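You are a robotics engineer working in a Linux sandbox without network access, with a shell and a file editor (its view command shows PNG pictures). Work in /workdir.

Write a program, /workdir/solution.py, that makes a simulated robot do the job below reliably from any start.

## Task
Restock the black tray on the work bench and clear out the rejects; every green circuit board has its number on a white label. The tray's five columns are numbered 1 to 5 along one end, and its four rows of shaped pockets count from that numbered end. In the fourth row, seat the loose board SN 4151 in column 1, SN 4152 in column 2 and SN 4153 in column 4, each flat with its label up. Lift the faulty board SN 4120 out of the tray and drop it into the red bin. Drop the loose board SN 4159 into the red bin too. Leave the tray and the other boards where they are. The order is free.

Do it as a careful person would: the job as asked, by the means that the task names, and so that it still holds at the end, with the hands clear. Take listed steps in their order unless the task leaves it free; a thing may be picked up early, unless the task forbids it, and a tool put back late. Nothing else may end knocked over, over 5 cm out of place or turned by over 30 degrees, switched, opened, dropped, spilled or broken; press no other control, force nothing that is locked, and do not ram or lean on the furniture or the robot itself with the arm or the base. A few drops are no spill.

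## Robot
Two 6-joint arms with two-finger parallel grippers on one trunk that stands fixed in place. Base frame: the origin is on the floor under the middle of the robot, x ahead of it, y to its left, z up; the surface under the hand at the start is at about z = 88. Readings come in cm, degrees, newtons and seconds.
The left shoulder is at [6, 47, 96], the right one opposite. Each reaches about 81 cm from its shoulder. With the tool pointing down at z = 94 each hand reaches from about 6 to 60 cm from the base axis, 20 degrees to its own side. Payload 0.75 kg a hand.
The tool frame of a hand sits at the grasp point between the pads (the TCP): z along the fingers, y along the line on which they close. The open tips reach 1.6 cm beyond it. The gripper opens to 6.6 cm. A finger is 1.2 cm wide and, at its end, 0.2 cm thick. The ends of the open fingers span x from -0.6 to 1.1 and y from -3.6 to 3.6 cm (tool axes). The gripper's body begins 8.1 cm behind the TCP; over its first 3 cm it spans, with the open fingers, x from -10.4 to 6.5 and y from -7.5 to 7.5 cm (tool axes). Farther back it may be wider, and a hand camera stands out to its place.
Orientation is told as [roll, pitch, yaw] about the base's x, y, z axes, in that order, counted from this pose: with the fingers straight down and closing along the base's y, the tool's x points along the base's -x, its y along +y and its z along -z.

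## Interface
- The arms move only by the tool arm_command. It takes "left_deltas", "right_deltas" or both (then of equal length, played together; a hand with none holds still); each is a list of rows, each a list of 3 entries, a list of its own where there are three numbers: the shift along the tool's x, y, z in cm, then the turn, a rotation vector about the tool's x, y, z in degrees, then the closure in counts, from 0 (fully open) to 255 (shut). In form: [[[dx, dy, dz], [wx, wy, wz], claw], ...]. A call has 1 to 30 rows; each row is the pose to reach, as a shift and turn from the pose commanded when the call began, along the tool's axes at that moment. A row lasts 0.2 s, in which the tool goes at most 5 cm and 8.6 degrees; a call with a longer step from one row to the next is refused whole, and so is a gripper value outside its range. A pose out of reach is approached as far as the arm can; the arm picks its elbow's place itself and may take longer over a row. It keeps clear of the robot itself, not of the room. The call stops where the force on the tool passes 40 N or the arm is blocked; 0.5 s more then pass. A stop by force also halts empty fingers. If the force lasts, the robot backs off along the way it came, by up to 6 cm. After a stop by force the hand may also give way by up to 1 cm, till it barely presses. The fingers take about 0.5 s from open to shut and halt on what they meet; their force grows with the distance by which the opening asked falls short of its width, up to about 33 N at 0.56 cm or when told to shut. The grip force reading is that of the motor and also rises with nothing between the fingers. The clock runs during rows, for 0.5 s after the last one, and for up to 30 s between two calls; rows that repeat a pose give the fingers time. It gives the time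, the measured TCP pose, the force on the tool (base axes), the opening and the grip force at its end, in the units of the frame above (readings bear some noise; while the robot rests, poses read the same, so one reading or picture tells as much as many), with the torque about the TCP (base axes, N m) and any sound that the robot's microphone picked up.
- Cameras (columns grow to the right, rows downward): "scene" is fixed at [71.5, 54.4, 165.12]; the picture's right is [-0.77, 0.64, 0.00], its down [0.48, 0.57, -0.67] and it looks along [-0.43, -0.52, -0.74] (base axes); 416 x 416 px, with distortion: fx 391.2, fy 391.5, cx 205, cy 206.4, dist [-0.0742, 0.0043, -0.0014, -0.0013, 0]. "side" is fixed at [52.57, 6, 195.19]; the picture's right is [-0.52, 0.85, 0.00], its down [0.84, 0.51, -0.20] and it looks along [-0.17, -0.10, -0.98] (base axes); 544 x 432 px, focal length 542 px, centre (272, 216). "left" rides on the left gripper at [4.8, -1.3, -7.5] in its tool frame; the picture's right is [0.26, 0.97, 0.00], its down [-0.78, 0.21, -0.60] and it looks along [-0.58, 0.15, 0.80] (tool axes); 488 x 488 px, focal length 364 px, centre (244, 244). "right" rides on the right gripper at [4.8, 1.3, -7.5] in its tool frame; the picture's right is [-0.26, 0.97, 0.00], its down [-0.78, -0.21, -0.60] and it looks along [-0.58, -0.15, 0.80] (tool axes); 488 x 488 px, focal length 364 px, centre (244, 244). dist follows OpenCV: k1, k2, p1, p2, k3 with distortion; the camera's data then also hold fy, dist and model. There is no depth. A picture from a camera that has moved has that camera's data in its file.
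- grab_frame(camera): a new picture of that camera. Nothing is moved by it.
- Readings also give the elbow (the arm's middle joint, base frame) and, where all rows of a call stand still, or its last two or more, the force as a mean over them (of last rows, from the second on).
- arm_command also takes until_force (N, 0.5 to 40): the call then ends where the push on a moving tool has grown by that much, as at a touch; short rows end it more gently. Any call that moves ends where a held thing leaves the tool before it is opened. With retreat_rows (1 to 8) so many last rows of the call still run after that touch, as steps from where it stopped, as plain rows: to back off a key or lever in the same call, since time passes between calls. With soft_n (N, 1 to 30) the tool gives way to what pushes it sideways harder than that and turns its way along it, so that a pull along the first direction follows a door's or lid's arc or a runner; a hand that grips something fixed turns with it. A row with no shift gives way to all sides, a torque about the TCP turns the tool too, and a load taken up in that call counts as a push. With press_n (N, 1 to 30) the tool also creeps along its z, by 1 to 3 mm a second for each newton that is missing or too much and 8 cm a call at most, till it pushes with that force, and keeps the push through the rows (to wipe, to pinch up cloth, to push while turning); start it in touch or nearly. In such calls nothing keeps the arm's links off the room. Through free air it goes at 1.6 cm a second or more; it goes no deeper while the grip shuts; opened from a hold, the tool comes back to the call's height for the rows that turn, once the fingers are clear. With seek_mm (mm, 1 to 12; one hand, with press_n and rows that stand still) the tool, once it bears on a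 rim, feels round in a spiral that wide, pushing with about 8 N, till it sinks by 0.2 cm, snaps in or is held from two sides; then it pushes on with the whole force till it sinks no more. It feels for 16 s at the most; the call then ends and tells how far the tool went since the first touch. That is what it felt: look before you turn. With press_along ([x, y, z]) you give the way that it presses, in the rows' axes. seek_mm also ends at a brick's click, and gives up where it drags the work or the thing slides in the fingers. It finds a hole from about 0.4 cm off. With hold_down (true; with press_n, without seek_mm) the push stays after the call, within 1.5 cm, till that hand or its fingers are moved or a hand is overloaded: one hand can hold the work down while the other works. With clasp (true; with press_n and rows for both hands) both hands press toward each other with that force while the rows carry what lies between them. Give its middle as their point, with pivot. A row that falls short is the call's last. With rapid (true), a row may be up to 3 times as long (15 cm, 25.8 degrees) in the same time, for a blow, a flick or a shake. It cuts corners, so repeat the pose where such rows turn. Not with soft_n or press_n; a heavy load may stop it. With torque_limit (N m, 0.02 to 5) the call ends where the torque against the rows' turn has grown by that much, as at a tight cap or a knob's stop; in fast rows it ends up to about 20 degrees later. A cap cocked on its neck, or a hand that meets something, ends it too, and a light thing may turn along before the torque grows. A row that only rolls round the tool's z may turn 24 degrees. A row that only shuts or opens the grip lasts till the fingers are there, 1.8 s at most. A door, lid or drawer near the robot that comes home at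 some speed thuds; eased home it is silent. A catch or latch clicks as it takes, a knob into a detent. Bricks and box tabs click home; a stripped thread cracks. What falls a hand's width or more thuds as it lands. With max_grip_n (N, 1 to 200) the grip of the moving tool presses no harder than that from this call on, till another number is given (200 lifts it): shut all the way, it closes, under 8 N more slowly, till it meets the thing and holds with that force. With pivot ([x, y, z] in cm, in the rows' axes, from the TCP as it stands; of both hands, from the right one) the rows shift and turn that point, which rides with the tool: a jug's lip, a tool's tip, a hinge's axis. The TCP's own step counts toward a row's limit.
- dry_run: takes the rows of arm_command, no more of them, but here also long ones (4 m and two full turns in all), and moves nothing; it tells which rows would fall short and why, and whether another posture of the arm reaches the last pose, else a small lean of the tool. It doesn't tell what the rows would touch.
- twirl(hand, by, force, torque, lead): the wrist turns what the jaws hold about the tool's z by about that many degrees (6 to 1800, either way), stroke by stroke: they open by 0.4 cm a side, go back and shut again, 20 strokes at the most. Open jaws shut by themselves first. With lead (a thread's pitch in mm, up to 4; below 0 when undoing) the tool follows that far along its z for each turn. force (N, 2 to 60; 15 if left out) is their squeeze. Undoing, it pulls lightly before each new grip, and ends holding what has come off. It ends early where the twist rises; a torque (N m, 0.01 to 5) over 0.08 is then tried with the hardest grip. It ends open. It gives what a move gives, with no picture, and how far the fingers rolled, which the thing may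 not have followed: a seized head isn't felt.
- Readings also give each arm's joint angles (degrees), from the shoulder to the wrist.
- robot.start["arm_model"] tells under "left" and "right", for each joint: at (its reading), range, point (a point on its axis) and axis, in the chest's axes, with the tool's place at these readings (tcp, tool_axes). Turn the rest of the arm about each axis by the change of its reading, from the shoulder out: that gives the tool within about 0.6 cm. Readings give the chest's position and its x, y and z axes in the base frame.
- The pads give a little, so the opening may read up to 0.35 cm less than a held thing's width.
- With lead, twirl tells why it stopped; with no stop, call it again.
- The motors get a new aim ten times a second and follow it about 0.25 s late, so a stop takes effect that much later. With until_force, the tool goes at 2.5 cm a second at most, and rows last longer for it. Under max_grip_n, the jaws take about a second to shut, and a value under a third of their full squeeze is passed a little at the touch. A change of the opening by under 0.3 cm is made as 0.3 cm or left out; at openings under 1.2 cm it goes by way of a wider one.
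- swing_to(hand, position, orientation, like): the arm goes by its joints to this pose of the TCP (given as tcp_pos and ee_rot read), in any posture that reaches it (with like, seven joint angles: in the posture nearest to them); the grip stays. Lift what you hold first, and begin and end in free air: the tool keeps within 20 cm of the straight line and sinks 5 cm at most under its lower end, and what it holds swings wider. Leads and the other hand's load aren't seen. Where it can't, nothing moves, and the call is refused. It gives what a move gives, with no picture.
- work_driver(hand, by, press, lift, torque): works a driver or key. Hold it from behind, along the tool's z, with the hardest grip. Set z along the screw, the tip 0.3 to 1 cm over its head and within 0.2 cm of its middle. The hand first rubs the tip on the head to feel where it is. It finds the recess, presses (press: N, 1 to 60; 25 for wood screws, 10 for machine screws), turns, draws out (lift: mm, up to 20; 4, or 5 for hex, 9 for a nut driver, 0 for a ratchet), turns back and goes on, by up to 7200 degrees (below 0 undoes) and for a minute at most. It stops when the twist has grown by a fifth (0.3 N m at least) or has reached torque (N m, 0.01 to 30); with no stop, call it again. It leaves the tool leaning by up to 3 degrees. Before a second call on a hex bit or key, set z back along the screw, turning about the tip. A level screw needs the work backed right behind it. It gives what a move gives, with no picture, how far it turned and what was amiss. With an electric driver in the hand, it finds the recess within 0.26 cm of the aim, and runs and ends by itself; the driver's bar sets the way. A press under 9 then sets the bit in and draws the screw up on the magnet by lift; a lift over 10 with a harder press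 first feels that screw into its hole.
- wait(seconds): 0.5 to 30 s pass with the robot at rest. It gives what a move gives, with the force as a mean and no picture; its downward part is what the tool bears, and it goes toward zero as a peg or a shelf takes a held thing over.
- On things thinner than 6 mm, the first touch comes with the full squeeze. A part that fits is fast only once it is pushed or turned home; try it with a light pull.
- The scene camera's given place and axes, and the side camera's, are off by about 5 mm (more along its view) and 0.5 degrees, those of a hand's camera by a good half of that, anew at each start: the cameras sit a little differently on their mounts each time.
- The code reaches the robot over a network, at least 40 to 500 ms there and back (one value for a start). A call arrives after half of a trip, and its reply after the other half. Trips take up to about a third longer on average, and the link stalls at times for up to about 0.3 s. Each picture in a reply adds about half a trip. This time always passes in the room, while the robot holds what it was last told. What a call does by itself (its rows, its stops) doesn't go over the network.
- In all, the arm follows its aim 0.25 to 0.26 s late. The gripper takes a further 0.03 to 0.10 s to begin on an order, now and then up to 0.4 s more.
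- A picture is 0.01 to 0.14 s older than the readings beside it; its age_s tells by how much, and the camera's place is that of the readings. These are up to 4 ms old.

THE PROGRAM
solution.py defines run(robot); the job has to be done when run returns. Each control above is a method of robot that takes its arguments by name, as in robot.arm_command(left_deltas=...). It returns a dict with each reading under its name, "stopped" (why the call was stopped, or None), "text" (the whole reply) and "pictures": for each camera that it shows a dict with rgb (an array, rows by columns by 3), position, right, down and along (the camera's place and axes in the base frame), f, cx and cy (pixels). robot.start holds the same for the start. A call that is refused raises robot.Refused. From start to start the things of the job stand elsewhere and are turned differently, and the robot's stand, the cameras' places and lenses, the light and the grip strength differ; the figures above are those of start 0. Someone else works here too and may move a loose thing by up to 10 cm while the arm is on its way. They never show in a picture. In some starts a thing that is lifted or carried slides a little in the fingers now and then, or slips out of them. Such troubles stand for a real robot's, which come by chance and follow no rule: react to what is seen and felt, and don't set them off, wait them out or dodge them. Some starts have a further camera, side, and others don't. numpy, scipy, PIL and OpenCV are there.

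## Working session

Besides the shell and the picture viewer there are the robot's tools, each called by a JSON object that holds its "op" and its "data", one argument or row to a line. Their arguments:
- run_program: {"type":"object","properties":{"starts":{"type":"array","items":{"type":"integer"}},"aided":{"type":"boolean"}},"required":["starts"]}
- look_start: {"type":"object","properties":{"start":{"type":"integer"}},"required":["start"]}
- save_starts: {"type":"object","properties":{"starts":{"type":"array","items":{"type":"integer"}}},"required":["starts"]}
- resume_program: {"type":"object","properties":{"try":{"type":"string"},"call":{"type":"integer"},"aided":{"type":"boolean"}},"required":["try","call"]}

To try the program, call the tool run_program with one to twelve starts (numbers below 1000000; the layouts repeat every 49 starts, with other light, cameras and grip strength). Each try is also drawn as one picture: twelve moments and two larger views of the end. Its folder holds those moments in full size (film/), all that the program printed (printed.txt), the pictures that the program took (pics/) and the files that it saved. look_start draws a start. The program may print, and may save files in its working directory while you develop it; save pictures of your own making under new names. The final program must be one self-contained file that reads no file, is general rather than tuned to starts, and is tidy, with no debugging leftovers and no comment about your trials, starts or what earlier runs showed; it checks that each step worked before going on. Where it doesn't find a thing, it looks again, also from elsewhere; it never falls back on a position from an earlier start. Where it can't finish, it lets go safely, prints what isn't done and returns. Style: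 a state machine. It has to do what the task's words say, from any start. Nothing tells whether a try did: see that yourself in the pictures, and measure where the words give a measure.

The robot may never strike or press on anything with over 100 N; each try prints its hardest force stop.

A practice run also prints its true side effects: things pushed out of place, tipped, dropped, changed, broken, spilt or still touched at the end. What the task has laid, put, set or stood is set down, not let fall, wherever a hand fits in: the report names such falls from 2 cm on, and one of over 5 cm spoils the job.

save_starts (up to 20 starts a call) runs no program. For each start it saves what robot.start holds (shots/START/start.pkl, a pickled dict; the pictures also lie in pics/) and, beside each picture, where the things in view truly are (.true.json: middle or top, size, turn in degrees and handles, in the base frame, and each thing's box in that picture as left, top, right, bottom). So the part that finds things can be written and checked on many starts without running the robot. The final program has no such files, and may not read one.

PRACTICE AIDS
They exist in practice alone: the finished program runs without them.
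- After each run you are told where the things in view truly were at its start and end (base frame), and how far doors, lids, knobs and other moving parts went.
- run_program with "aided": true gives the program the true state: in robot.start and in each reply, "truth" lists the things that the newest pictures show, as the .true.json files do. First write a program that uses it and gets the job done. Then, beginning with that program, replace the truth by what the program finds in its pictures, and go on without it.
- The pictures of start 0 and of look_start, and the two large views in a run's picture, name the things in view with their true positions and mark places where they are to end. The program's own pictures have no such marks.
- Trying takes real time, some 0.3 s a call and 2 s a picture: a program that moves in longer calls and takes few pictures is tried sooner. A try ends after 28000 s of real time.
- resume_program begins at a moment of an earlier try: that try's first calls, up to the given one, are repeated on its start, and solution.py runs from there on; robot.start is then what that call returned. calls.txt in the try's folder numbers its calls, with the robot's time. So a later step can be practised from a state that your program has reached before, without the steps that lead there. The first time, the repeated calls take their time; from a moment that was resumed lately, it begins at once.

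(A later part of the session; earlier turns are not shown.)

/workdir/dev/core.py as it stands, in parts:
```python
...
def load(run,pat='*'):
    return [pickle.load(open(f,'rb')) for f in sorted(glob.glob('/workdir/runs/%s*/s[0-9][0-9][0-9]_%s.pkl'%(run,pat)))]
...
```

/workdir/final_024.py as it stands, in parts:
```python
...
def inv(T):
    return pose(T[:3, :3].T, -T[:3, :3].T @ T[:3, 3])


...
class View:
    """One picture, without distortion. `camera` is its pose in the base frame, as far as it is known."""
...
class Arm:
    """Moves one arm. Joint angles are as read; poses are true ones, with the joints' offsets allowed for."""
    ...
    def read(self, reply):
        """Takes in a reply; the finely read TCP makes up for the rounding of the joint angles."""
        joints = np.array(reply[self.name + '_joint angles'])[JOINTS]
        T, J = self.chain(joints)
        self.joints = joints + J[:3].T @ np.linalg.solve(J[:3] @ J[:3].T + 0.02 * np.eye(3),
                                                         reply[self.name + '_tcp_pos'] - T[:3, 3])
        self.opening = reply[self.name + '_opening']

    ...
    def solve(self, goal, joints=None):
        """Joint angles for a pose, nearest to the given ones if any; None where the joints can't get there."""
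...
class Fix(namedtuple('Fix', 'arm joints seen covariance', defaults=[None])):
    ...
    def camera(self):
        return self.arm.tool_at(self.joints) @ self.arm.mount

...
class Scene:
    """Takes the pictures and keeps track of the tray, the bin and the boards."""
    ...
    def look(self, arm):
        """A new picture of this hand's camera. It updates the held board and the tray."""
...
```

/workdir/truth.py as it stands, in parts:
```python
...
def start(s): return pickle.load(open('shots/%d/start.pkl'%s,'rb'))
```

```bash
cd /workdir && cat mont.py; python3 - <<'E'
import json,glob,os
for f in sorted(glob.glob('runs/024_start46/pics/*.json')):
    if 'true' in f: continue
    d=json.load(open(f))
    n=os.path.basename(f)
    if int(n[:3])>=240 and int(n[:3])<300 or int(n[:3])>495: print(n[:-5], [round(x,1) for x in d['position']], [round(x,2) for x in d['along']])
E
grep -n "def seated" -A14 solution.py
```

```text
import sys,cv2,numpy as np
def mont(ims,cols,size=None,labels=None):
    if size: ims=[cv2.resize(i,size,interpolation=cv2.INTER_AREA if i.shape[1]>size[0] else cv2.INTER_CUBIC) for i in ims]
    h=max(i.shape[0] for i in ims); w=max(i.shape[1] for i in ims)
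    rows=(len(ims)+cols-1)//cols
    o=np.zeros((rows*h,cols*w,3),np.uint8)
    for k,i in enumerate(ims):
        if i.ndim==2: i=cv2.cvtColor(i,cv2.COLOR_GRAY2BGR)
        y,x=k//cols*h,k%cols*w
        o[y:y+i.shape[0],x:x+i.shape[1]]=i
        if labels: cv2.putText(o,str(labels[k]),(x+3,y+14),0,0.5,(0,0,0),3);cv2.putText(o,str(labels[k]),(x+3,y+14),0,0.5,(0,255,255),1)
    return o
241_right [39.4, -5.6, 101.4] [-0.14, -0.6, -0.79]
243_right [39.4, -5.5, 100.8] [-0.13, -0.6, -0.79]
247_right [39.5, -5.4, 106.5] [-0.14, -0.6, -0.79]
251_right [42.6, -3.3, 107.7] [-0.14, -0.3, -0.94]
257_left [38.5, 12.9, 106.5] [0.25, -0.39, -0.89]
263_left [36.4, 31.9, 120.1] [0.3, 0.13, -0.94]
266_left [37.6, 16.1, 106.8] [0.12, -0.59, -0.8]
269_left [37.7, 16.1, 103.8] [0.11, -0.6, -0.8]
274_left [37.7, 16.2, 102.0] [0.1, -0.6, -0.79]
278_left [37.6, 16.3, 100.8] [0.11, -0.61, -0.78]
281_left [37.6, 16.4, 102.3] [0.1, -0.6, -0.79]
284_left [30.1, 36.0, 107.5] [0.3, -0.56, -0.77]
289_left [29.8, 36.1, 106.6] [0.29, -0.56, -0.77]
294_right [42.6, -17.9, 107.3] [-0.15, -0.31, -0.94]
296_right [42.5, -18.1, 109.7] [-0.16, -0.32, -0.93]
298_right [39.3, -13.0, 106.9] [-0.14, -0.59, -0.79]
496_right [39.8, -13.7, 101.1] [-0.18, -0.53, -0.83]
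500_right [39.9, -13.8, 106.7] [-0.19, -0.54, -0.82]
503_right [42.6, -10.4, 107.3] [-0.15, -0.31, -0.94]
509_left [35.5, 10.2, 106.6] [0.36, -0.61, -0.71]
1241:    def seated(self, board, pocket):
1242-        """Whether the board lies flat on the supports of this pocket."""
1243-        corners = apply(inv(self.tray @ seat(*pocket)) @ board.pose, BOARD_CORNERS)
1244-        return np.abs(corners[:, :2] - BOARD_OUTLINE).max() < 0.8 and np.abs(corners[:, 2]).max() < 0.45
1245-
1246-    def in_bin(self, board):
1247-        if self.bin is None:
1248-            return False
1249-        return np.all(np.abs(apply(inv(self.bin), board.place)) < (*BIN_INNER, BIN_HEIGHT - 0.5))
1250-
1251-    def covered(self, board):
1252-        """Whether another board lies on this one."""
1253-        return any(level_distance(other.place, board.place) < 7 and other.place[2] > board.place[2] + 0.4
1254-                   for other in self.boards if not other.missing)
1255-
```

```bash
cd /workdir && python3 - <<'E'
import cv2, numpy as np
names=['194_right','198_right','294_right','298_right','306_right','332_right']
ims=[cv2.imread(f'runs/024_start46/pics/{n}.png') for n in names]
for im,n in zip(ims,names): cv2.putText(im,n,(5,20),0,0.7,(0,255,255),2)
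cv2.imwrite('v/s46a.png',np.vstack([np.hstack(ims[:3]),np.hstack(ims[3:])]))
E
```

```text
(no output)
```

View /workdir/v/s46a.png

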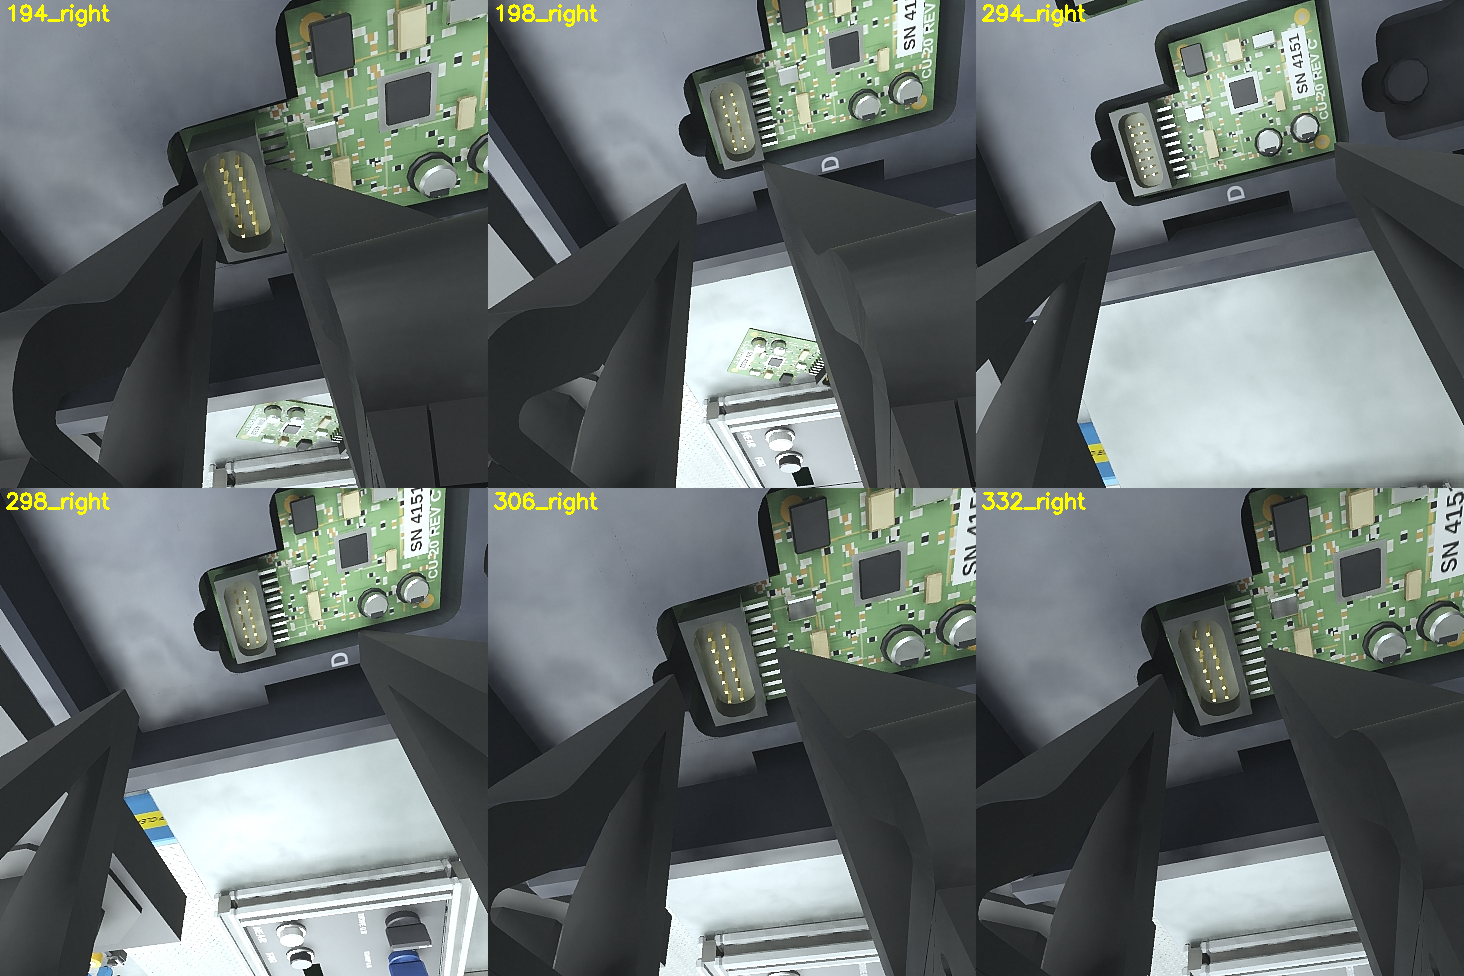

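```bash
cd /workdir && cat src/60_scene.py && cat src/40_tray.py && grep -n grab_frame runs/024_start46/calls.txt | awk '{print NR": "$0}' | sed -n 60,90p; ls runs/024_start46/pics/*.png | grep -v "/000_" | awk '{print NR": "$0}' | sed -n 60,90p
```

```text
# ---------------------------------------------------------------- what is known about the bench

class Fix(namedtuple('Fix', 'arm joints seen covariance', defaults=[None])):
    """A pose as a hand's camera saw it. In the base frame it follows the arm's latest calibration."""

    @property
    def camera(self):
        return self.arm.tool_at(self.joints) @ self.arm.mount

    @property
    def pose(self):
        return self.camera @ self.seen


class Board:
    def __init__(self):
        self.fix, self.evidence = None, np.zeros((4, 10))
        self.visits, self.missing = 0, False

    @property
    def pose(self):
        return self.fix.pose

    @property
    def place(self):
        return self.pose[:3, 3]

    @property
    def number(self):
        return number_from(self.evidence)

    def note(self, arm, view, T):
        self.fix, self.missing = Fix(arm, arm.joints, T), False
        self.evidence += read_label(view, T)


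class Scene:
    """Takes the pictures and keeps track of the tray, the bin and the boards."""

    def __init__(self, robot, arms):
        self.robot, self.arms, self.finder = robot, arms, BoardFinder()
        self.bench, self.boards = BENCH, []
        self.bin, self.bin_sure = None, False
        self.tester = []
        self.tray_fix = None
        self.tray_seen = False                              # in the latest picture
        self.tray_fixes = []                                # what the calibration rests on
        self.open_views = {arm: [] for arm in arms}         # kept until the camera's place on the hand is known

    @property
    def tray(self):
        return self.tray_fix.pose

    def look(self, arm):
        """A new picture of this hand's camera. It updates the held board and the tray."""
        view = View(self.robot.grab_frame(camera=arm.name)['pictures'][arm.name])
        if arm in self.open_views and arm.opening > FULL_OPENING - 0.08:
            self.open_views[arm] = self.open_views[arm][-9:] + [view]
            mount = fit_mount(self.open_views[arm], arm.mount)
            if mount is not None:
                arm.mount = mount
                del self.open_views[arm]
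                self.calibrate()
        view.camera = arm.tool @ arm.mount
        hide_fingers(view, arm.mount, arm.opening)
        if arm.load is not None:
            self.follow_load(arm, view)
        self.tray_seen = self.tray_fix is not None and self.follow_tray(arm, view)
        return view

    def follow_load(self, arm, view):
        """Measures the held board, also where it has swung in the fingers, and marks what it hides.

        One that is held by its edges may show too little of itself; there the opening has to tell that it is held."""
        def held(sighting):
            slid = sighting and np.linalg.norm(apply(arm.mount @ sighting.pose @ inv(arm.load), PIVOT) - PIVOT)
            return sighting if sighting and slid < 1.5 else None
        sighting = held(self.finder.refine(view, inv(arm.mount) @ arm.load))
        for swing in sorted(range(-160, 181, 20), key=abs):
            if sighting is None or sighting.match < (0.8 if swing == 0 else 0):
                sighting = held(self.finder.measure(view, inv(arm.mount) @ swung(arm.load, swing))) or sighting
        if sighting:
            arm.load = arm.mount @ sighting.pose
        elif not upturned(arm.way.frame):
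            raise Setback('the board is not in the fingers as it should be')
        outline = np.vstack([np.c_[BOARD_OUTLINE, np.full(6, z)] for z in (0, -BOARD_THICKNESS)])
        hidden = np.zeros_like(view.clear)
        halves = [outline[[0, 1, 4, 5, 6, 7, 10, 11]], outline[[1, 2, 3, 4, 7, 8, 9, 10]]]
        for points in halves + [box_corners(*part) for part in TALL_PARTS]:
            fill_hull(hidden, view.pixels(apply(inv(arm.mount) @ arm.load, points)), 1)
        view.clear[cv2.dilate(hidden, square(9)) > 0] = 0

    def follow_tray(self, arm, view):
        """Refines the tray's pose from the pocket rims in view; tells whether that worked."""
        T = inv(view.camera) @ self.tray
        eye = inv(T)[:3, 3]
        shift, angle = gap(self.tray_fix.camera, view.camera) if self.tray_fix.arm is arm else (100, 100)
        doubt = min(0.01 + 0.008 * shift + 0.003 * angle, 0.6)
        covariance = self.tray_fix.covariance + spread(eye * (1, 1, 0), doubt, 1.5 * doubt)
        for reaches, extra in (((4, 3), 0), ((9, 5, 3), 0.2), ((18, 10, 5, 3), 0.6)):
            if extra or doubt < 0.06:
                widened = covariance + spread(eye * (1, 1, 0), extra, extra)
                fitted, looked, found, posterior = fit_pockets(view, T, POCKETS, reaches, widened)
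                if looked.sum() < 12:
                    break
                if found.sum() > max(0.65 * looked.sum(), 10 + 100 * extra):
                    self.tray_fix = Fix(arm, arm.joints, fitted, posterior)
                    return True
        return False

    def search(self, view):
        return self.finder.search(view, self.bench + np.array([BOARD_THICKNESS, INSERT_HEIGHT - 0.5, INSERT_HEIGHT + TRAY_RIM]))

    def search_tray(self, arm, view, sightings):
        """Finds the tray afresh."""
        T = find_tray(view, sightings, self.tray_fix and inv(view.camera) @ self.tray)
        if T is not None:
            self.tray_fix = Fix(arm, arm.joints, T, spread(inv(T)[:3, 3] * (1, 1, 0), 0.3, 0.5))
            self.tray_seen = self.follow_tray(arm, view)

    def spot_bin(self, views):
        """Updates the bin; tells whether these pictures show it beyond doubt."""
        self.bin, self.bin_sure = find_bin(views, self.bench) or (self.bin, False)
        return self.bin_sure

    def scan(self, arm, view):
        """Takes in all that a picture shows."""
        sightings = self.search(view)
        if not self.tray_seen:
            self.search_tray(arm, view, sightings)
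        if not self.bin_sure:
            self.spot_bin([view])
        self.tester = min(filter(None, (self.tester, find_tester(view, self.bench))), default=[],
                          key=lambda boxes: boxes[0][3] - boxes[0][2])
        for sighting in sightings:
            T, convincing = view.camera @ sighting.pose, sighting.share > 0.4 or sighting.match > 0.72
            if convincing and np.linalg.norm(sighting.pose[:3, 3]) < 48 and T[2, 3] < self.bench + CONTROLS_HEIGHT + 3:
                board = next((b for b in self.boards if np.all(np.less(gap(b.pose, T), (3, 25)))), None)
                if board is None:
                    board = Board()
                    self.boards.append(board)
                board.note(arm, view, sighting.pose)

    def watch(self, arm, view, board):
        """Measures a board where it is expected; tells whether it is there."""
        expected = inv(view.camera) @ board.pose
        sightings = [self.finder.refine(view, expected)]
        if sightings[0] is None or sightings[0].match < 0.8:
            sightings.append(self.finder.measure(view, expected))
        best = max(filter(None, sightings), key=lambda s: s.match, default=None)
        if best is None or best.match < 0.65 or gap(best.pose, expected)[0] > 3:
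            return False
        board.note(arm, view, best.pose)
        return True

    def calibrate(self):
        """Finds the joints' offsets that make all sightings of the tray agree on one pose, on a level bench."""
        def adopt(x):
            self.arms[0].offsets, self.arms[1].offsets, self.bench = x[:6], x[6:12], BENCH + x[12]

        def residuals(x):
            adopt(x)
            tray = anchor @ twist(x[13:])
            errors = [x[:12] / 2.5, [x[12] / 0.4, (tray[2, 3] - self.bench - INSERT_HEIGHT) / 0.15], tray[2, :2] / 0.006]
            for fix in self.tray_fixes:
                T, point = fix.pose, inv(fix.seen)[:3, 3] * (1, 1, 0)
                errors += [(apply(T, point) - apply(tray, point)) / 0.15, turn_vector(inv(tray) @ T) / 0.25]
            return np.concatenate(errors)
        if self.tray_fixes:
            anchor = self.tray_fixes[-1].pose
            start = np.r_[self.arms[0].offsets, self.arms[1].offsets, self.bench - BENCH, np.zeros(6)]
            adopt(least_squares(residuals, start, loss='soft_l1', f_scale=2, x_scale='jac', max_nfev=20, ftol=1e-4).x)

    # -- where things are

    def pocket_of(self, board):
        """The pocket in which this board seems to lie, or None."""
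        return next((p for p in POCKETS if np.all(np.less(gap(self.tray @ seat(*p), board.pose), (1.5, 15)))), None)

    def seated(self, board, pocket):
        """Whether the board lies flat on the supports of this pocket."""
        corners = apply(inv(self.tray @ seat(*pocket)) @ board.pose, BOARD_CORNERS)
        return np.abs(corners[:, :2] - BOARD_OUTLINE).max() < 0.8 and np.abs(corners[:, 2]).max() < 0.45

    def in_bin(self, board):
        if self.bin is None:
            return False
        return np.all(np.abs(apply(inv(self.bin), board.place)) < (*BIN_INNER, BIN_HEIGHT - 0.5))

    def covered(self, board):
        """Whether another board lies on this one."""
        return any(level_distance(other.place, board.place) < 7 and other.place[2] > board.place[2] + 0.4
                   for other in self.boards if not other.missing)

    def clearance(self, T, board=None):
        """How far this board, at the pose T, is from the walls and from other loose boards; 5 cm at most."""
        others = [b for b in self.boards if not (b is board or b.missing or self.pocket_of(b) or self.in_bin(b))]
        return min([5, self.wall_room(apply(T, BOARD_EDGES[0]))] + [level_distance(b.place, T[:3, 3]) - 7 for b in others])

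    def wall_room(self, points):
        """The least distance of these points from the walls of the tray and of the bin, and from the tester."""
        rooms = [wall_distance(apply(inv(self.tray), points), TRAY_OUTER, TRAY_INNER, TRAY_RIM)]
        if self.bin is not None:
            rooms.append(wall_distance(apply(inv(self.bin), points), BIN_OUTER, BIN_INNER, BIN_HEIGHT))
        return min(rooms + [box_distance(points, *box).min() for box in self.tester])


# ---------------------------------------------------------------- the tray
# Tray frame: origin in the middle of the insert's top, x toward the numbered end, y toward column 5.

POCKETS = [(row, column) for row in range(1, 5) for column in range(1, 6)]
INSERT_HEIGHT = 4.35
SEAT_DEPTH = 1.09
TRAY_OUTER, TRAY_INNER, TRAY_RIM = (29.0, 21.0), (27.3, 19.3), 3.2
POCKET_OUTLINE = [[(-4.9, -2.6), (-4.9, -2.0)], [(-4.95, -1.87), (-5.25, -1.77), (-5.5, -1.4), (-5.55, -1.0), (-5.5, -0.6),
                  (-5.25, -0.23), (-4.95, -0.13)], [(-4.9, 0.0), (-4.9, 0.7)], [(-4.35, 1.24), (-1.8, 1.24)],
                  [(-1.68, 1.35), (-1.68, 2.6)], [(-1.1, 3.15), (4.35, 3.15)], [(4.9, 2.6), (4.9, -2.6)],
                  [(4.35, -3.15), (-4.35, -3.15)]]


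def pocket_middle(row, column):
    return np.transpose([16.2 - 11.2 * (row - 1), 7.35 * (column - 3), 0 * row])


def seat(row, column):
    """Pose of a seated board in the tray's frame."""
    return pose(None, pocket_middle(row, column) - (0, 0, SEAT_DEPTH))


def insert_distance(points):
    """The least distance of points (tray frame) from the insert with its pockets; height counts fourfold."""
    row = np.clip(np.round(1 + (16.2 - points[:, 0]) / 11.2), 1, 4)
    column = np.clip(np.round(3 + points[:, 1] / 7.35), 1, 5)
    x, y = (points - pocket_middle(row, column))[:, :2].T
    beside = [-box_distance(np.c_[x, y], -4.9, 4.9, -3.15, 1.24), -box_distance(np.c_[x, y], -1.68, 4.9, -3.15, 3.15),
              beyond(*(np.abs(points[:, :2]) - TRAY_OUTER).T)]
    return beyond(np.max(beside, axis=0), 4 * points[:, 2]).min()


def pocket_edges(cells):
    """Points and tangents on the rims of these pockets."""
    points, tangents = edge_points(POCKET_OUTLINE, 0.35)
    return np.vstack([points + pocket_middle(*cell) for cell in cells]), np.vstack([-tangents] * len(cells))


def spread(point, shift, angle):
    """Covariance of a pose that is uncertain by `shift` cm and `angle` degrees about this point of its frame."""
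    lever = np.eye(6)
    lever[:3, 3:] = np.cross(np.eye(3), point)
    return lever @ np.diag([shift ** 2] * 3 + [math.radians(angle) ** 2] * 3) @ lever.T


def fit_pockets(view, T, cells, reaches, covariance):
    """Fits pocket rims, starting from the tray's pose T (camera frame) with this covariance.

    Gives the pose, for each pocket the number of points looked for and found, and the new covariance."""
    points, tangents = pocket_edges(cells)

    def shown(T):
        P = apply(T, points)
        return view.shows(P) & (np.linalg.norm(P, axis=1) < min(60, 2.6 * inv(T)[2, 3]))
    image = view.features[..., 0] - 12 * np.maximum(view.features[..., 1] - 0.02, 0)
    prior = np.linalg.inv(covariance)
    T, looked, found, information = fit_edges(view, image, T, points, tangents, reaches, (T, prior), shown)
    return T, *(a.reshape(len(cells), -1).sum(axis=1) for a in (looked, found)), np.linalg.inv(prior + information / 4)


def find_tray(view, sightings, expected=None):
    """The tray's pose (camera frame), from a board in one of its pockets and the extent of the pockets' lattice.

    A roughly expected pose helps where the picture shows too little of the lattice's ends."""
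    cells = [(row, column) for row in range(-3, 6) for column in range(-4, 7)]
    for sighting in sorted(sightings, key=lambda s: s.pose[2, 3] / s.share):
        T = sighting.pose @ inv(seat(1, 1))
        for span, reaches in ((0, (5, 3)), (1, (7, 4)), (2, (7, 4)), (5, (5, 3))):
            near = [cell for cell in cells if max(abs(cell[0] - 1), abs(cell[1] - 1)) <= span]
            T, looked, found, _ = fit_pockets(view, T, near, reaches, spread(pocket_middle(1, 1), 0.5, 1))
            if found[near.index((1, 1))] < max(20, 0.5 * looked[near.index((1, 1))]):
                break
        else:
            support = dict(zip(cells, found - 0.35 * looked))
            scores = {p: sum(support[r - p[0] + 1, c - p[1] + 1] for r, c in POCKETS) for p in POCKETS}
            for pocket in POCKETS if expected is not None else ():
                scores[pocket] += 40 * (gap(expected @ seat(*pocket), sighting.pose)[0] < 3.5)
            second, best = sorted(POCKETS, key=scores.get)[-2:]
            if scores[best] > 100 and scores[best] - scores[second] > 25:
                return T @ seat(1, 1) @ inv(seat(*best))
    return None
60: 185:185 453.3 s grab_frame
61: 188:188 458.0 s grab_frame
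62: 192:192 473.6 s grab_frame
63: 195:195 477.9 s grab_frame
64: 201:201 486.1 s grab_frame
65: 203:203 488.5 s grab_frame
66: 205:205 490.5 s grab_frame
67: 209:209 498.2 s grab_frame
68: 212:212 503.1 s grab_frame
69: 218:218 522.2 s grab_frame
70: 223:223 534.6 s grab_frame
71: 226:226 543.7 s grab_frame
72: 229:229 548.6 s grab_frame
73: 234:234 555.7 s grab_frame
74: 237:237 559.5 s grab_frame
75: 240:240 564.2 s grab_frame
76: 243:243 571.7 s grab_frame
77: 248:248 583.0 s grab_frame
78: 252:252 597.5 s grab_frame
79: 254:254 599.9 s grab_frame
80: 256:256 602.9 s grab_frame
81: 258:258 604.9 s grab_frame
82: 262:262 611.1 s grab_frame
83: 264:264 613.7 s grab_frame
84: 273:273 630.1 s grab_frame
85: 275:275 633.4 s grab_frame
86: 277:277 636.5 s grab_frame
87: 279:279 638.5 s grab_frame
88: 282:282 643.1 s grab_frame
89: 289:289 653.1 s grab_frame
90: 297:297 668.1 s grab_frame
60: runs/024_start46/pics/222_right.png
61: runs/024_start46/pics/225_right.png
62: runs/024_start46/pics/229_right.png
63: runs/024_start46/pics/233_right.png
64: runs/024_start46/pics/239_right.png
65: runs/024_start46/pics/241_right.png
66: runs/024_start46/pics/243_right.png
67: runs/024_start46/pics/247_right.png
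68: runs/024_start46/pics/251_right.png
69: runs/024_start46/pics/257_left.png
70: runs/024_start46/pics/263_left.png
71: runs/024_start46/pics/266_left.png
72: runs/024_start46/pics/269_left.png
73: runs/024_start46/pics/274_left.png
74: runs/024_start46/pics/278_left.png
75: runs/024_start46/pics/281_left.png
76: runs/024_start46/pics/284_left.png
77: runs/024_start46/pics/289_left.png
78: runs/024_start46/pics/294_right.png
79: runs/024_start46/pics/296_right.png
80: runs/024_start46/pics/298_right.png
81: runs/024_start46/pics/300_right.png
82: runs/024_start46/pics/304_right.png
83: runs/024_start46/pics/306_right.png
84: runs/024_start46/pics/316_right.png
85: runs/024_start46/pics/318_right.png
86: runs/024_start46/pics/320_right.png
87: runs/024_start46/pics/322_right.png
88: runs/024_start46/pics/325_right.png
89: runs/024_start46/pics/332_right.png
90: runs/024_start46/pics/341_right.png
```

```bash
cd /workdir && sed -n 262,274p runs/024_start46/calls.txt; cat > solution.py <<'E'
import numpy as np, cv2
def run(robot):
    s = robot.start
    print({k: v for k, v in s.items() if k.startswith('right')})
    for cam in ('scene', 'side', 'right'):
        try:
            r = robot.grab_frame(camera=cam)
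        except Exception as e:
            print(cam, e)
    print({k: v for k, v in robot.wait(seconds=1).items() if k.startswith('right')})
E
```

```text
262 611.1 s grab_frame
263 613.5 s arm_command
264 613.7 s grab_frame
265 615.7 s arm_command
266 617.3 s arm_command
267 618.9 s arm_command
268 621.2 s arm_command
269 623.7 s arm_command
270 625.2 s arm_command
271 627.0 s arm_command
272 629.8 s arm_command
273 630.1 s grab_frame
274 633.1 s arm_command
```

{"op": "resume_program", "data": {
  "try": "024_start46",
  "call": 267
}}

```text
start 46: the program ran to its end; ended at 622 s after 4 calls; force stops 0; side effects: bench tray is still touched; picture: runs/026_start46/film.png
truly, at the start (base frame, cm): circuit board middle [50.8, -38.0, 88.7], turned 0.0 degrees; bench tray pocket D1 top [41.6, -16.7, 91.1], turned 90.0 degrees; circuit board middle [37.1, -39.5, 88.7], turned -123.0 degrees; bench tray pocket D2 top [41.6, -9.4, 91.1], turned 90.0 degrees; circuit board middle [51.0, 24.0, 88.7], turned 90.0 degrees; bench tray pocket D4 top [41.6, 5.3, 91.1], turned 90.0 degrees; circuit board middle [41.6, 12.7, 91.8], turned 90.0 degrees; rework bin middle [34.7, 33.6, 91.0], turned 17.0 degrees; circuit board middle [51.0, 33.0, 88.7], turned 90.0 degrees; circuit board middle [41.6, -2.0, 91.8], turned 90.0 degrees; circuit board middle [52.8, 12.7, 91.8], turned 90.0 degrees; circuit board middle [52.8, 5.4, 91.8], turned 90.0 degrees; circuit board middle [52.9, -9.4, 91.8], turned 90.0 degrees; bench tray middle [59.0, -2.0, 91.7], turned 90.0 degrees; tester power switch middle [59.7, 31.0, 96.6], turned to 0.0 degrees (shut 0.0, open 90.0); circuit board middle [64.0, 12.7, 91.8], turned 90.0 degrees
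truly, at the end (base frame, cm): circuit board middle [41.5, -16.7, 91.8], turned 90.0 degrees; bench tray pocket D1 top [41.5, -16.7, 91.1], turned 90.0 degrees; circuit board middle [41.6, -9.2, 91.8], turned 90.0 degrees; bench tray pocket D2 top [41.5, -9.3, 91.1], turned 90.0 degrees; circuit board middle [41.7, 5.3, 91.8], turned 90.0 degrees; bench tray pocket D4 top [41.5, 5.4, 91.1], turned 90.0 degrees; circuit board middle [35.3, 33.6, 90.3], turned 108.0 degrees; rework bin middle [34.7, 33.6, 91.0], turned 18.0 degrees; circuit board middle [35.8, 33.9, 89.1], turned 108.0 degrees; circuit board middle [41.5, -2.0, 91.8], turned 90.0 degrees; circuit board middle [52.8, -9.4, 91.8], turned 90.0 degrees; circuit board middle [63.9, -16.7, 91.8], turned 89.0 degrees; bench tray middle [58.9, -2.0, 91.7], turned 90.0 degrees; circuit board middle [52.7, 5.4, 91.8], turned 90.0 degrees; circuit board middle [64.0, -2.0, 91.8], turned 90.0 degrees; white near button middle [34.4, -48.0, 90.4], slid to -0.0 (shut 0.0, open 0.4)
truly, parts that move: tester power switch turns from 0 (shut) to 90 (open) degrees: 0 at the start, 0 to 0 on the way, 0 at the end; green start button slides from 0 (shut) to 4 (open) mm: -0 at the start, -0 to -0 on the way, -0 at the end; white near button slides from 0 (shut) to 4 (open) mm: -0 at the start, -0 to -0 on the way, -0 at the end; black far button slides from 0 (shut) to 4 (open) mm: -0 at the start, -0 to -0 on the way, -0 at the end; drive switch turns from 0 (shut) to 90 (open) degrees: 0 at the start, 0 to 0 on the way, 0 at the end; clamp switch turns from 0 (shut) to 90 (open) degrees: 0 at the start, 0 to 0 on the way, 0 at the end; red stop button slides from 0 (shut) to 7 (open) mm: 0 at the start, 0 to 0 on the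 way, 0 at the end
{'right_tcp_pos': [38.53, -18.01, 94.1], 'right_ee_rot': [0.8, -3.2, -90.7], 'right_ft_force': [4.4, 1.9, 32.1], 'right_mean force': [4.62, 3.28, 32.18], 'right_ft_torque': [0.04, 0.86, 0.12], 'right_opening': 2.97, 'right_finger_force': 2.3, 'right_joint angles': [43.0, 18.8, 0.0, 87.5, -3.0, 75.3, 134.4], 'right_elbow': [17.2, -36.5, 122.49], "right joints allow a turn about the tool's z of": [40.0, -310.0]}
{'right_tcp_pos': [38.52, -18.01, 94.1], 'right_ee_rot': [0.8, -3.2, -90.7], 'right_ft_force': [2.3, 0.3, 31.6], 'right_mean force': [3.18, 1.16, 31.12], 'right_ft_torque': [0.03, 0.96, 0.09], 'right_opening': 2.94, 'right_finger_force': 2.3, 'right_joint angles': [43.0, 18.8, 0.0, 87.5, -2.9, 75.2, 134.4], 'right_elbow': [17.22, -36.6, 122.49]}
```

```bash
cd /workdir && cp final_024.py solution.py && cat dev/core.py | head -40; cat src/20_view.py; sed -n 1,75p src/25_hand.py
```

```text
import sys,os,glob,pickle,time,json
sys.path.insert(0,'/workdir')
import base64,math,cv2,numpy as np
from scipy.spatial.transform import Rotation
from collections import namedtuple
from mont import mont
np.set_printoptions(precision=2,suppress=True,linewidth=200)
BOARD_FACE=open('/workdir/dev/face.txt').read()
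for f in sorted(glob.glob('/workdir/src/[1-4]*.py')): exec(compile(open(f).read(),f,'exec'))
def load(run,pat='*'):
    return [pickle.load(open(f,'rb')) for f in sorted(glob.glob('/workdir/runs/%s*/s[0-9][0-9][0-9]_%s.pkl'%(run,pat)))]
def bgr(s): return cv2.cvtColor(s['pic']['rgb'],cv2.COLOR_RGB2BGR)
def draw(im,v,T,P,col=(0,0,255),closed=True,s=1):
    P=np.asarray(P,float)
    if P.shape[1]==2: P=np.c_[P,np.zeros(len(P))]
    q=(v.pixels(apply(T,P))+.5)*s-.5
    cv2.polylines(im,[np.round(np.clip(q,-1e4,1e4)*16).astype(np.int32)],closed,col,1,cv2.LINE_AA,4)
MOUNT={'left':pose(turn([-31.164,-23.989,72.442]),[4.82,-1.29,-7.45]),'right':pose(turn([-25.691,-33.379,100.8]),[4.82,1.29,-7.45])}
def hview(s,h=None):
    h=h or s['cam']; v=View(s['pic'] if 'pic' in s else s['pictures'][h]); hide_fingers(v,MOUNT[h],s[h+'_opening']); return v
def overlay(v,boards=(),tray=None):
    im=v.rgb[...,::-1].astype(np.uint8).copy()
    cv2.drawContours(im,cv2.findContours(v.clear,cv2.RETR_LIST,cv2.CHAIN_APPROX_SIMPLE)[0],-1,(255,128,0),1)
    for s in boards:
        draw(im,v,s.pose,BOARD_OUTLINE); cv2.putText(im,'%.2f'%s.match,tuple(int(a) for a in v.pixels(s.pose[:3,3])-(25,0)),0,.45,(255,0,255),2)
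    if tray is not None:
        P=apply(tray,pocket_edges(POCKETS)[0])
        for p in v.pixels(P[P[:,2]>2]):
            if 0<=p[0]<487 and 0<=p[1]<487: im[int(round(p[1])),int(round(p[0]))]=(0,255,255)
        for a,b in (TRAY_OUTER,TRAY_INNER):
            for u0,u1 in (((-a,-b),(-a,b)),((-a,b),(a,b)),((a,b),(a,-b)),((a,-b),(-a,-b))):
                L=np.c_[np.linspace(u0,u1,40),np.full(40,TRAY_RIM)]; L=L[apply(tray,L)[:,2]>3]
                if len(L)>1: draw(im,v,tray,L,(0,255,0),False)
    return im
# ---------------------------------------------------------------- pictures

class View:
    """One picture, without distortion. `camera` is its pose in the base frame, as far as it is known."""

    def __init__(self, picture):
        self.K = np.array([[picture['f'], 0, picture['cx'] - 0.5],
                           [0, picture.get('fy', picture['f']), picture['cy'] - 0.5], [0, 0, 1.0]])
        rgb = np.ascontiguousarray(picture['rgb'])
        if picture.get('dist') is not None:
            rgb = cv2.undistort(rgb, self.K, np.asarray(picture['dist'], float))
        self.rgb = rgb.astype(np.float32)
        self.size = rgb.shape[1], rgb.shape[0]
        axes = np.array([picture['right'], picture['down'], picture['along']], float).T
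        self.camera = pose(Rotation.from_matrix(axes).as_matrix(), picture['position'])
        self.clear = np.ones(rgb.shape[:2], np.uint8)
        self.features = features(self.rgb)
        self.green = (blur(self.features[..., 1], 3) > 0.035).astype(np.uint8)
        self.yellow, self.tint = yellowness(self.rgb)

    def pixels(self, points):
        """Pixels of points that are given in the camera's frame."""
        q = np.asarray(points) @ self.K.T
        return q[..., :2] / np.maximum(q[..., 2:], 0.05)

    def shows(self, points):
        """Which of these points (camera frame) are well inside the picture and not behind the fingers."""
        at = self.pixels(points)
        shown = (points[:, 2] > 3) & np.all((at >= 6) & (at <= np.array(self.size) - 7), axis=1)
        shown[shown] = self.clear[at[shown, 1].astype(int), at[shown, 0].astype(int)] > 0
        return shown

    def on_level(self, pixels, z):
        """Where the rays through these pixels meet the height z."""
        rays = np.c_[pixels, np.ones(len(pixels))] @ (self.camera[:3, :3] @ np.linalg.inv(self.K)).T
        return self.camera[:3, 3] + rays * ((z - self.camera[2, 3]) / np.minimum(rays[:, 2], -1e-3))[:, None]

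    def rectify(self, image, T, grid, mode=cv2.INTER_LINEAR):
        """Resamples a picture on a grid in the plane z = 0 of the pose T (camera frame)."""
        H = self.K @ T[:3, [0, 1, 3]] @ grid.to_plane
        return cv2.warpPerspective(image, H, grid.size, flags=mode | cv2.WARP_INVERSE_MAP)

    def plain(self, level):
        """The smooth areas that are as yellow as the back of a board, at this level or more."""
        areas = ((self.tint > level) & (self.tint < 0.15)).astype(np.uint8)
        return cv2.dilate(cv2.morphologyEx(areas, cv2.MORPH_OPEN, square(9)), square(7)) * self.clear

    def green_area(self, T, x, y):
        """How many square cm of a rectangle with these half sides, about the pose T (base frame), look like a board."""
        return self.rectify(self.clear * self.green, inv(self.camera) @ T, Grid(-x, x, -y, y, 4), cv2.INTER_NEAREST).sum() / 16


class Grid:
    """Samples of a plane: rows run along its x, columns along its y."""

    def __init__(self, x0, x1, y0, y1, per_cm):
        self.per_cm = per_cm
        self.size = round((y1 - y0) * per_cm), round((x1 - x0) * per_cm)
        step = 1 / per_cm
        self.to_plane = np.array([[0, step, x0 + step / 2], [step, 0, y0 + step / 2], [0, 0, 1]])
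        self.y, self.x = np.meshgrid(y0 + step * (np.arange(self.size[0]) + 0.5),
                                     x0 + step * (np.arange(self.size[1]) + 0.5))

    def pixels(self, points):
        return (np.asarray(points)[:, 1::-1] - self.to_plane[1::-1, 2]) * self.per_cm


def features(rgb):
    """Two channels that depend little on the light: log brightness and greenness."""
    r, g, b = cv2.split(rgb)
    total = r + g + b
    return cv2.merge([np.log(total / 3 + 12), np.clip((g - (r + 3 * b) / 4) / (total + 90), 0, 0.12)])


def yellowness(rgb):
    """How yellow a picture is: as a logarithm to find edges in, and as a share of the brightness where it is smooth."""
    r, g, b = cv2.split(blur(rgb, 0.8))
    yellow, total = np.minimum(r, g) - b, r + g + b + 90
    smooth = cv2.morphologyEx(np.log(total), cv2.MORPH_GRADIENT, square(5)) < 0.1
    return np.log(np.maximum(yellow + 40, 25)), blur(yellow / total, 1.5) * (smooth & (g > 0.8 * r))


def edge_points(lines, spacing):
    """Points and tangents along these lines of the plane z = 0."""
    points, tangents = [], []
    for line in lines:
        line = np.c_[line, np.zeros(len(line))]
        for a, b in zip(line, line[1:]):
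            n = max(1, round(np.linalg.norm(b - a) / spacing))
            points += [a + (k + 0.5) / n * (b - a) for k in range(n)]
            tangents += [(b - a) / np.linalg.norm(b - a)] * n
    return np.array(points), np.array(tangents)


def find_edges(view, image, T, points, tangents, reach):
    """Looks, across each model edge, for the step from dark (left of the tangent) to bright.

    Gives the pixels found, the edges' normals in the picture and the heights of the steps."""
    at = view.pixels(apply(T, points))
    along = view.pixels(apply(T, points + 0.02 * tangents)) - at
    along /= np.linalg.norm(along, axis=1, keepdims=True) + 1e-9
    normals = np.c_[-along[:, 1], along[:, 0]]
    steps = np.arange(-reach - 3, reach + 4)
    line = at[:, None] + steps[:, None] * normals[:, None]
    profile = np.mean([np.exp(cv2.remap(image, (line + k * along[:, None]).astype(np.float32), None, cv2.INTER_LINEAR))
                       for k in (-1.5, 0, 1.5)], axis=0)
    bright, dark = profile[:, 3:-1] + 0.5 * profile[:, 4:], profile[:, 1:-3] + 0.5 * profile[:, :-4]
    before, peak, after = ((bright - dark)[:, k:k + 2 * reach + 1] for k in range(3))
    step = np.log(bright / dark)[:, 1:-1] * (peak >= np.maximum(before, after))
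    k = np.argmax(np.minimum(step, 0.3 + 0.1 * step) * (1 - 0.5 * (steps[3:-3] / reach) ** 2), axis=1)
    before, peak, after, step = (a[np.arange(len(k)), k] for a in (before, peak, after, step))
    offset = steps[k + 3] + np.clip(0.5 * (before - after) / np.minimum(before - 2 * peak + after, -1e-6), -1, 1)
    return at + offset[:, None] * normals, normals, step


def fit_edges(view, image, T, points, tangents, reaches, prior, shown):
    """Refines the pose T (camera frame) of an edge model; `shown` tells which of its points can be seen.

    Gives the pose, the points that were looked for, those that were found, and the pose's information matrix."""
    looked = found = np.zeros(len(points), bool)
    A = np.zeros((6, 6))
    for reach in reaches:
        looked = shown(T)
        found = np.zeros(len(points), bool)
        if looked.sum() < 12:
            break
        model = points[looked]
        target, normals, step = find_edges(view, image, T, model, tangents[looked], reach)
        for scale in (reach, 0.5 * reach, 0.3 * reach):
            P = apply(T, model)
            at = view.pixels(P)
            error = np.sum((target - at) * normals, axis=1)
            weight = np.clip(step / 0.25, 0, 1) * np.clip(1 - (error / max(scale, 1.2)) ** 2, 0, 1) ** 2
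            d = (normals @ view.K[:2] - np.outer(np.sum(normals * at, axis=1), [0, 0, 1])) / P[:, 2:] @ T[:3, :3]
            J = np.c_[d, np.cross(model, d)]
            A = (J.T * weight) @ J / max(scale / 2, 1) ** 2
            off = inv(T) @ prior[0]
            b = J.T @ (weight * error) / max(scale / 2, 1) ** 2 + prior[1] @ np.r_[off[:3, 3], np.radians(turn_vector(off))]
            T = T @ twist(np.linalg.solve(A + prior[1], b))
        found[looked] = (step > 0.1) & (np.abs(error) < 1.2)
    return T, looked, found, A


# ---------------------------------------------------------------- the hand (tool frame)

FULL_OPENING, EMPTY = 6.6, 0.6         # shut fingers hold no connector below the second opening
TIP = np.array([0.37, 0, 1.66])
PIVOT = TIP - (0, 0, 0.5)              # a held board swings about this point
WRIST = np.array([0, 0, -20.0])
# Sections of a finger: z, its span in x, and its span in y counted from half the opening.
FINGER = [(1.66, -0.2, 0.95, 0.0, 0.22), (-2.2, -1.4, 2.1, 0.28, 2.1), (-4.6, -2.2, 3.3, 0.4, 2.7),
          (-6.0, -2.3, 2.8, 0.4, 2.7)]
FINGER_CORNERS = np.array([(x, y, z) for z, x0, x1, y0, y1 in FINGER for x in (x0, x1) for y in (y0, y1)])
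FINGER_EDGES = np.vstack([(1 - u) * FINGER_CORNERS[:-4] + u * FINGER_CORNERS[4:] for u in np.r_[0:0.25:0.02, 0.3:1:7j]])
# Faces of the gripper's body that look toward the fingertips: spans in x and y, and z.
BODY_FACES = [(-2.7, 2.7, -7.5, 7.5, -8.0), (3.0, 6.5, -3.0, 3.0, -6.5), (-10.4, -4.0, -4.5, 4.5, -9.5)]
BODY = np.array([(x, y, z) for x0, x1, y0, y1, z in BODY_FACES
                 for x in np.linspace(x0, x1, 5) for y in np.linspace(y0, y1, 11)])
MOUNTS = {'left': pose(turn((-31.164, -23.989, 72.442)), (4.82, -1.29, -7.45)),
          'right': pose(turn((-25.691, -33.379, 100.8)), (4.82, 1.29, -7.45))}


def downward(pitch, yaw):
    """Orientation of a tool that points down; with a pitch above zero its camera looks more steeply."""
    return turn((0, 0, yaw)) @ turn((0, pitch, 0)) @ np.diag([-1.0, 1, -1])


def claw_for(opening):
    return round(255 * max(1 - opening / FULL_OPENING, 0))


def righting(tool):
    """The rotation vector that would make a leaning tool point straight down."""
    axis = np.cross(tool[:3, 2], (0, 0, -1))
    return axis * (180 - tilt_of(tool)) / (np.linalg.norm(axis) + 1e-9)


def swung(load, angle):
    """A held board's pose after it has turned between the fingers."""
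    R = turn((0, angle, 0))
    return pose(R, PIVOT - R @ PIVOT) @ load


def finger_points(opening, side, points):
    return (points + (0, opening / 2, 0)) * (1, side, 1)


def hand_points(opening):
    """Points on the gripper's body and on the edges of the fingers."""
    return np.vstack([BODY] + [finger_points(opening, side, FINGER_EDGES) for side in (-1, 1)])


def hide_fingers(view, mount, opening):
    """Marks the fingers in a hand camera's picture; `mount` is the camera's pose in the tool frame."""
    for side in (-1, 1):
        corners = finger_points(opening, side, FINGER_CORNERS)
        for k in range(0, len(corners) - 4, 4):
            fill_hull(view.clear, view.pixels(apply(inv(mount), corners[k:k + 8])), 0)
    view.clear = cv2.erode(view.clear, square(9))


def fit_mount(views, mount):
    """The camera's pose on the hand, from the outline of the open fingers; None if that isn't clear."""
    weights = [np.exp(4 * (blur(view.features[..., 0], 12) - 5)) for view in views]
    backlit = sum(w * view.features[..., 0] for w, view in zip(weights, views)) / sum(weights)
    points, tangents = [], []
    for side in (-1, 1):
        back, front = np.array([(-0.15, side * 3.32, 1.66), (0.9, side * 3.32, 1.66)])
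        flank = (0.78, side * 0.84, -3) if side * mount[1, 3] > 0 else (0.89, side * 0.22, -3)
        for a, b in ((back + (-0.89, side * 0.22, -3), back), (back, front), (front, front + flank)):
            points += [a + u * (b - a) for u in np.linspace(0.12, 0.88, 12)]
            tangents += [side * (a - b) / np.linalg.norm(a - b)] * 12
    points, tangents = np.array(points), np.array(tangents)
    prior = inv(mount), np.diag([1 / 0.3 ** 2] * 3 + [1 / 0.004 ** 2] * 3)
    fits = [fit_edges(views[0], backlit, flat(x, y, 0, 0) @ inv(mount), points, tangents, (16, 10, 6, 4, 3), prior,
                      lambda T: np.ones(len(points), bool)) for x, y in itertools.product(np.linspace(-0.7, 0.7, 5), repeat=2)]
    T, _, found, _ = max(fits, key=lambda fit: fit[2].sum())
    return inv(T) if found.reshape(6, 12).mean(axis=1).min() > 0.6 else None
```

```bash
cd /workdir && cat > dev/replay46.py <<'E'
import json,glob,os,pickle,sys,cv2,numpy as np
np.set_printoptions(precision=2,suppress=True,linewidth=200)
src=open(sys.argv[1] if len(sys.argv)>1 else '/workdir/final_024.py').read()
exec(src)
D='/workdir/runs/024_start46/pics/'
class Fake:
    Refused=Exception
    def grab_frame(s,camera): return {'pictures':{camera:s.pic}}
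R=Fake()
R.start=pickle.load(open('/workdir/shots/46/start.pkl','rb'))
arms={n:Arm(R,n) for n in ('left','right')}
scene=Scene(R,list(arms.values()))
def picture(name):
    d=json.load(open(D+name+'.json')); d['rgb']=cv2.imread(D+name+'.png')[...,::-1].copy(); return d
nominal={n:inv(a.tool)@View(picture('000_'+n)).camera for n,a in arms.items()}
def go(name,opening=6.6):
    n=name.split('_')[1]; a=arms[n]; R.pic=picture(name)
    T=View(R.pic).camera@inv(nominal[n]); off=a.offsets; a.offsets=np.zeros(6)
    j=a.solve(T); a.offsets=off; a.joints=j; a.opening=opening
    return a,scene.look(a)
names=[os.path.basename(f)[:-4] for f in sorted(glob.glob(D+'*.png')) if not os.path.basename(f).startswith('000')]
def fmt(T): return '%s rpy%s' % (T[:3, 3], Rotation.from_matrix(T[:3, :3]).as_euler('xyz', degrees=True).round(1))
E
ls shots | tr '\n' ' '; ls runs/024_start46/pics/*.png | head -24 | xargs -n1 basename | tr '\n' ' '; sed -n 1,60p runs/025_start46/log.txt | grep -v play | cut -c1-220
```

```text
0 1 10 11 12 13 14 15 16 17 18 19 2 20 21 22 23 24 25 26 27 28 29 3 30 31 32 33 34 35 36 37 38 39 4 5 6 7 8 9 000_left.png 000_right.png 000_scene.png 000_side.png 006_left.png 008_right.png 011_left.png 014_left.png 017_left.png 021_left.png 023_left.png 027_left.png 033_right.png 037_right.png 039_right.png 042_right.png 046_right.png 049_right.png 053_left.png 055_left.png 058_left.png 062_left.png 065_left.png 068_left.png    0    0.0 MAKE_ROOM 
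   2   11.5 CHECK_CAMERAS 
   4   13.1     mount 1 (array([ 0.  , -0.03, -0.08]), array([ 0.  ,  0.05, -0.49]))
   4   13.1   p1 l tcp[ 31.96  42.12 110.86] op6.60 
   6   15.2     mount 1 (array([ 0.23,  0.07, -0.09]), array([ 0.06, -0.06,  0.2 ]))
   6   15.2   p2 r tcp[ 31.98 -42.17 110.91] op6.60 
   6   15.2 LOCATE_TRAY 
   8   21.8   p3 l tcp[ 32.07   9.8  114.51] op6.60 
   8   21.8 CALIBRATE 
  10   28.1   p4 l tcp[ 41.21   9.22 106.29] op6.60 tray d[-0.1   0.36 -0.19] 0.77 sd[0.02 0.01 0.04] 
  12   33.4   p5 l tcp[ 40.58   9.69 103.46] op6.60 tray d[ 0.03 -0.06 -0.03] 0.59 sd[0.02 0.01 0.03] 
  15   39.7   p6 l tcp[ 39.43   9.94 101.2 ] op6.60 tray d[ 0.    0.05 -0.02] 0.26 sd[0.02 0.02 0.04] 
  17   43.0   p7 l tcp[ 44.37  10.15 107.73] op6.60 tray d[-0.03  0.01  0.02] 0.06 sd[0.02 0.01 0.03] 
  20   52.7   p8 l tcp[ 36.45  10.4  112.89] op6.60 tray d[ 0.09  0.01 -0.07] 0.56 sd[0.02 0.02 0.06] 
  24   67.0   p9 r tcp[ 40.63  -7.59 106.01] op6.60 
  27   75.2   p10 r tcp[ 40.69  -7.47 103.76] op6.60 tray d[0.04 0.02 0.  ] 0.25 sd[0.02 0.01 0.03] 
  29   80.3   p11 r tcp[ 39.72  -7.32 102.2 ] op6.60 tray d[-0.02 -0.05  0.01] 0.26 sd[0.02 0.02 0.05] 
  31   84.1   p12 r tcp[ 44.84  -7.3  107.95] op6.60 tray d[ 0.02 -0.01 -0.02] 0.11 sd[0.01 0.01 0.02] 
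  34   93.5   p13 r tcp[ 36.61  -7.41 112.99] op6.60 tray d[-0.05  0.04 -0.04] 0.50 sd[0.02 0.01 0.04] 
  37  101.4   p14 r tcp[ 42.71 -36.44 113.36] op6.60 tray d[-0.    0.16  0.09] 0.06 sd[0.16 0.18 0.29] 
  37  101.4     scan [((50.8, -37.2, 88.4), -90, 1, None), ((37.1, -38.9, 88.4), 147, 5, None)] []
  40  109.7   p15 l tcp[ 41.89  34.03 113.43] op6.60 
  40  109.7     bin False False [35.21 36.7 ] 110
  40  109.7     scan [((50.8, -37.2, 88.4), -90, 1, None), ((37.1, -38.9, 88.4), 147, 5, None), ((50.3, 33.5, 88.2), 1, 0, None), ((50.4, 24.5, 88.2), 1, 1, None)] []
  42  115.4   p16 l tcp[ 34.5   21.83 115.15] op6.60 tray d[ 0.01 -0.21 -0.52] 0.42 sd[0.04 0.04 0.1 ] 
  42  115.4     bin False False [35.21 36.7 ] 110
  42  115.4     scan [((50.8, -37.2, 88.4), -90, 1, None), ((37.1, -38.9, 88.4), 147, 5, None), ((50.3, 33.5, 88.2), 1, 0, None), ((50.5, 24.6, 88.1), 1, 1, None)] [(2, 5), (3, 5), (3, 4), (4, 5), (4, 3)]
  42  115.4 SEARCH 
  44  123.9   p17 l tcp[ 39.27  36.33 111.19] op6.60 
  44  123.9     bin True True [34.01 33.7 ] 18
  44  123.9 INSPECT 
```

{"op": "save_starts", "data": {
  "starts": [46]
}}

```text
shots/46: start.pkl, pics/000_scene.true.json, pics/000_right.true.json, pics/000_left.true.json, pics/000_side.true.json
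```

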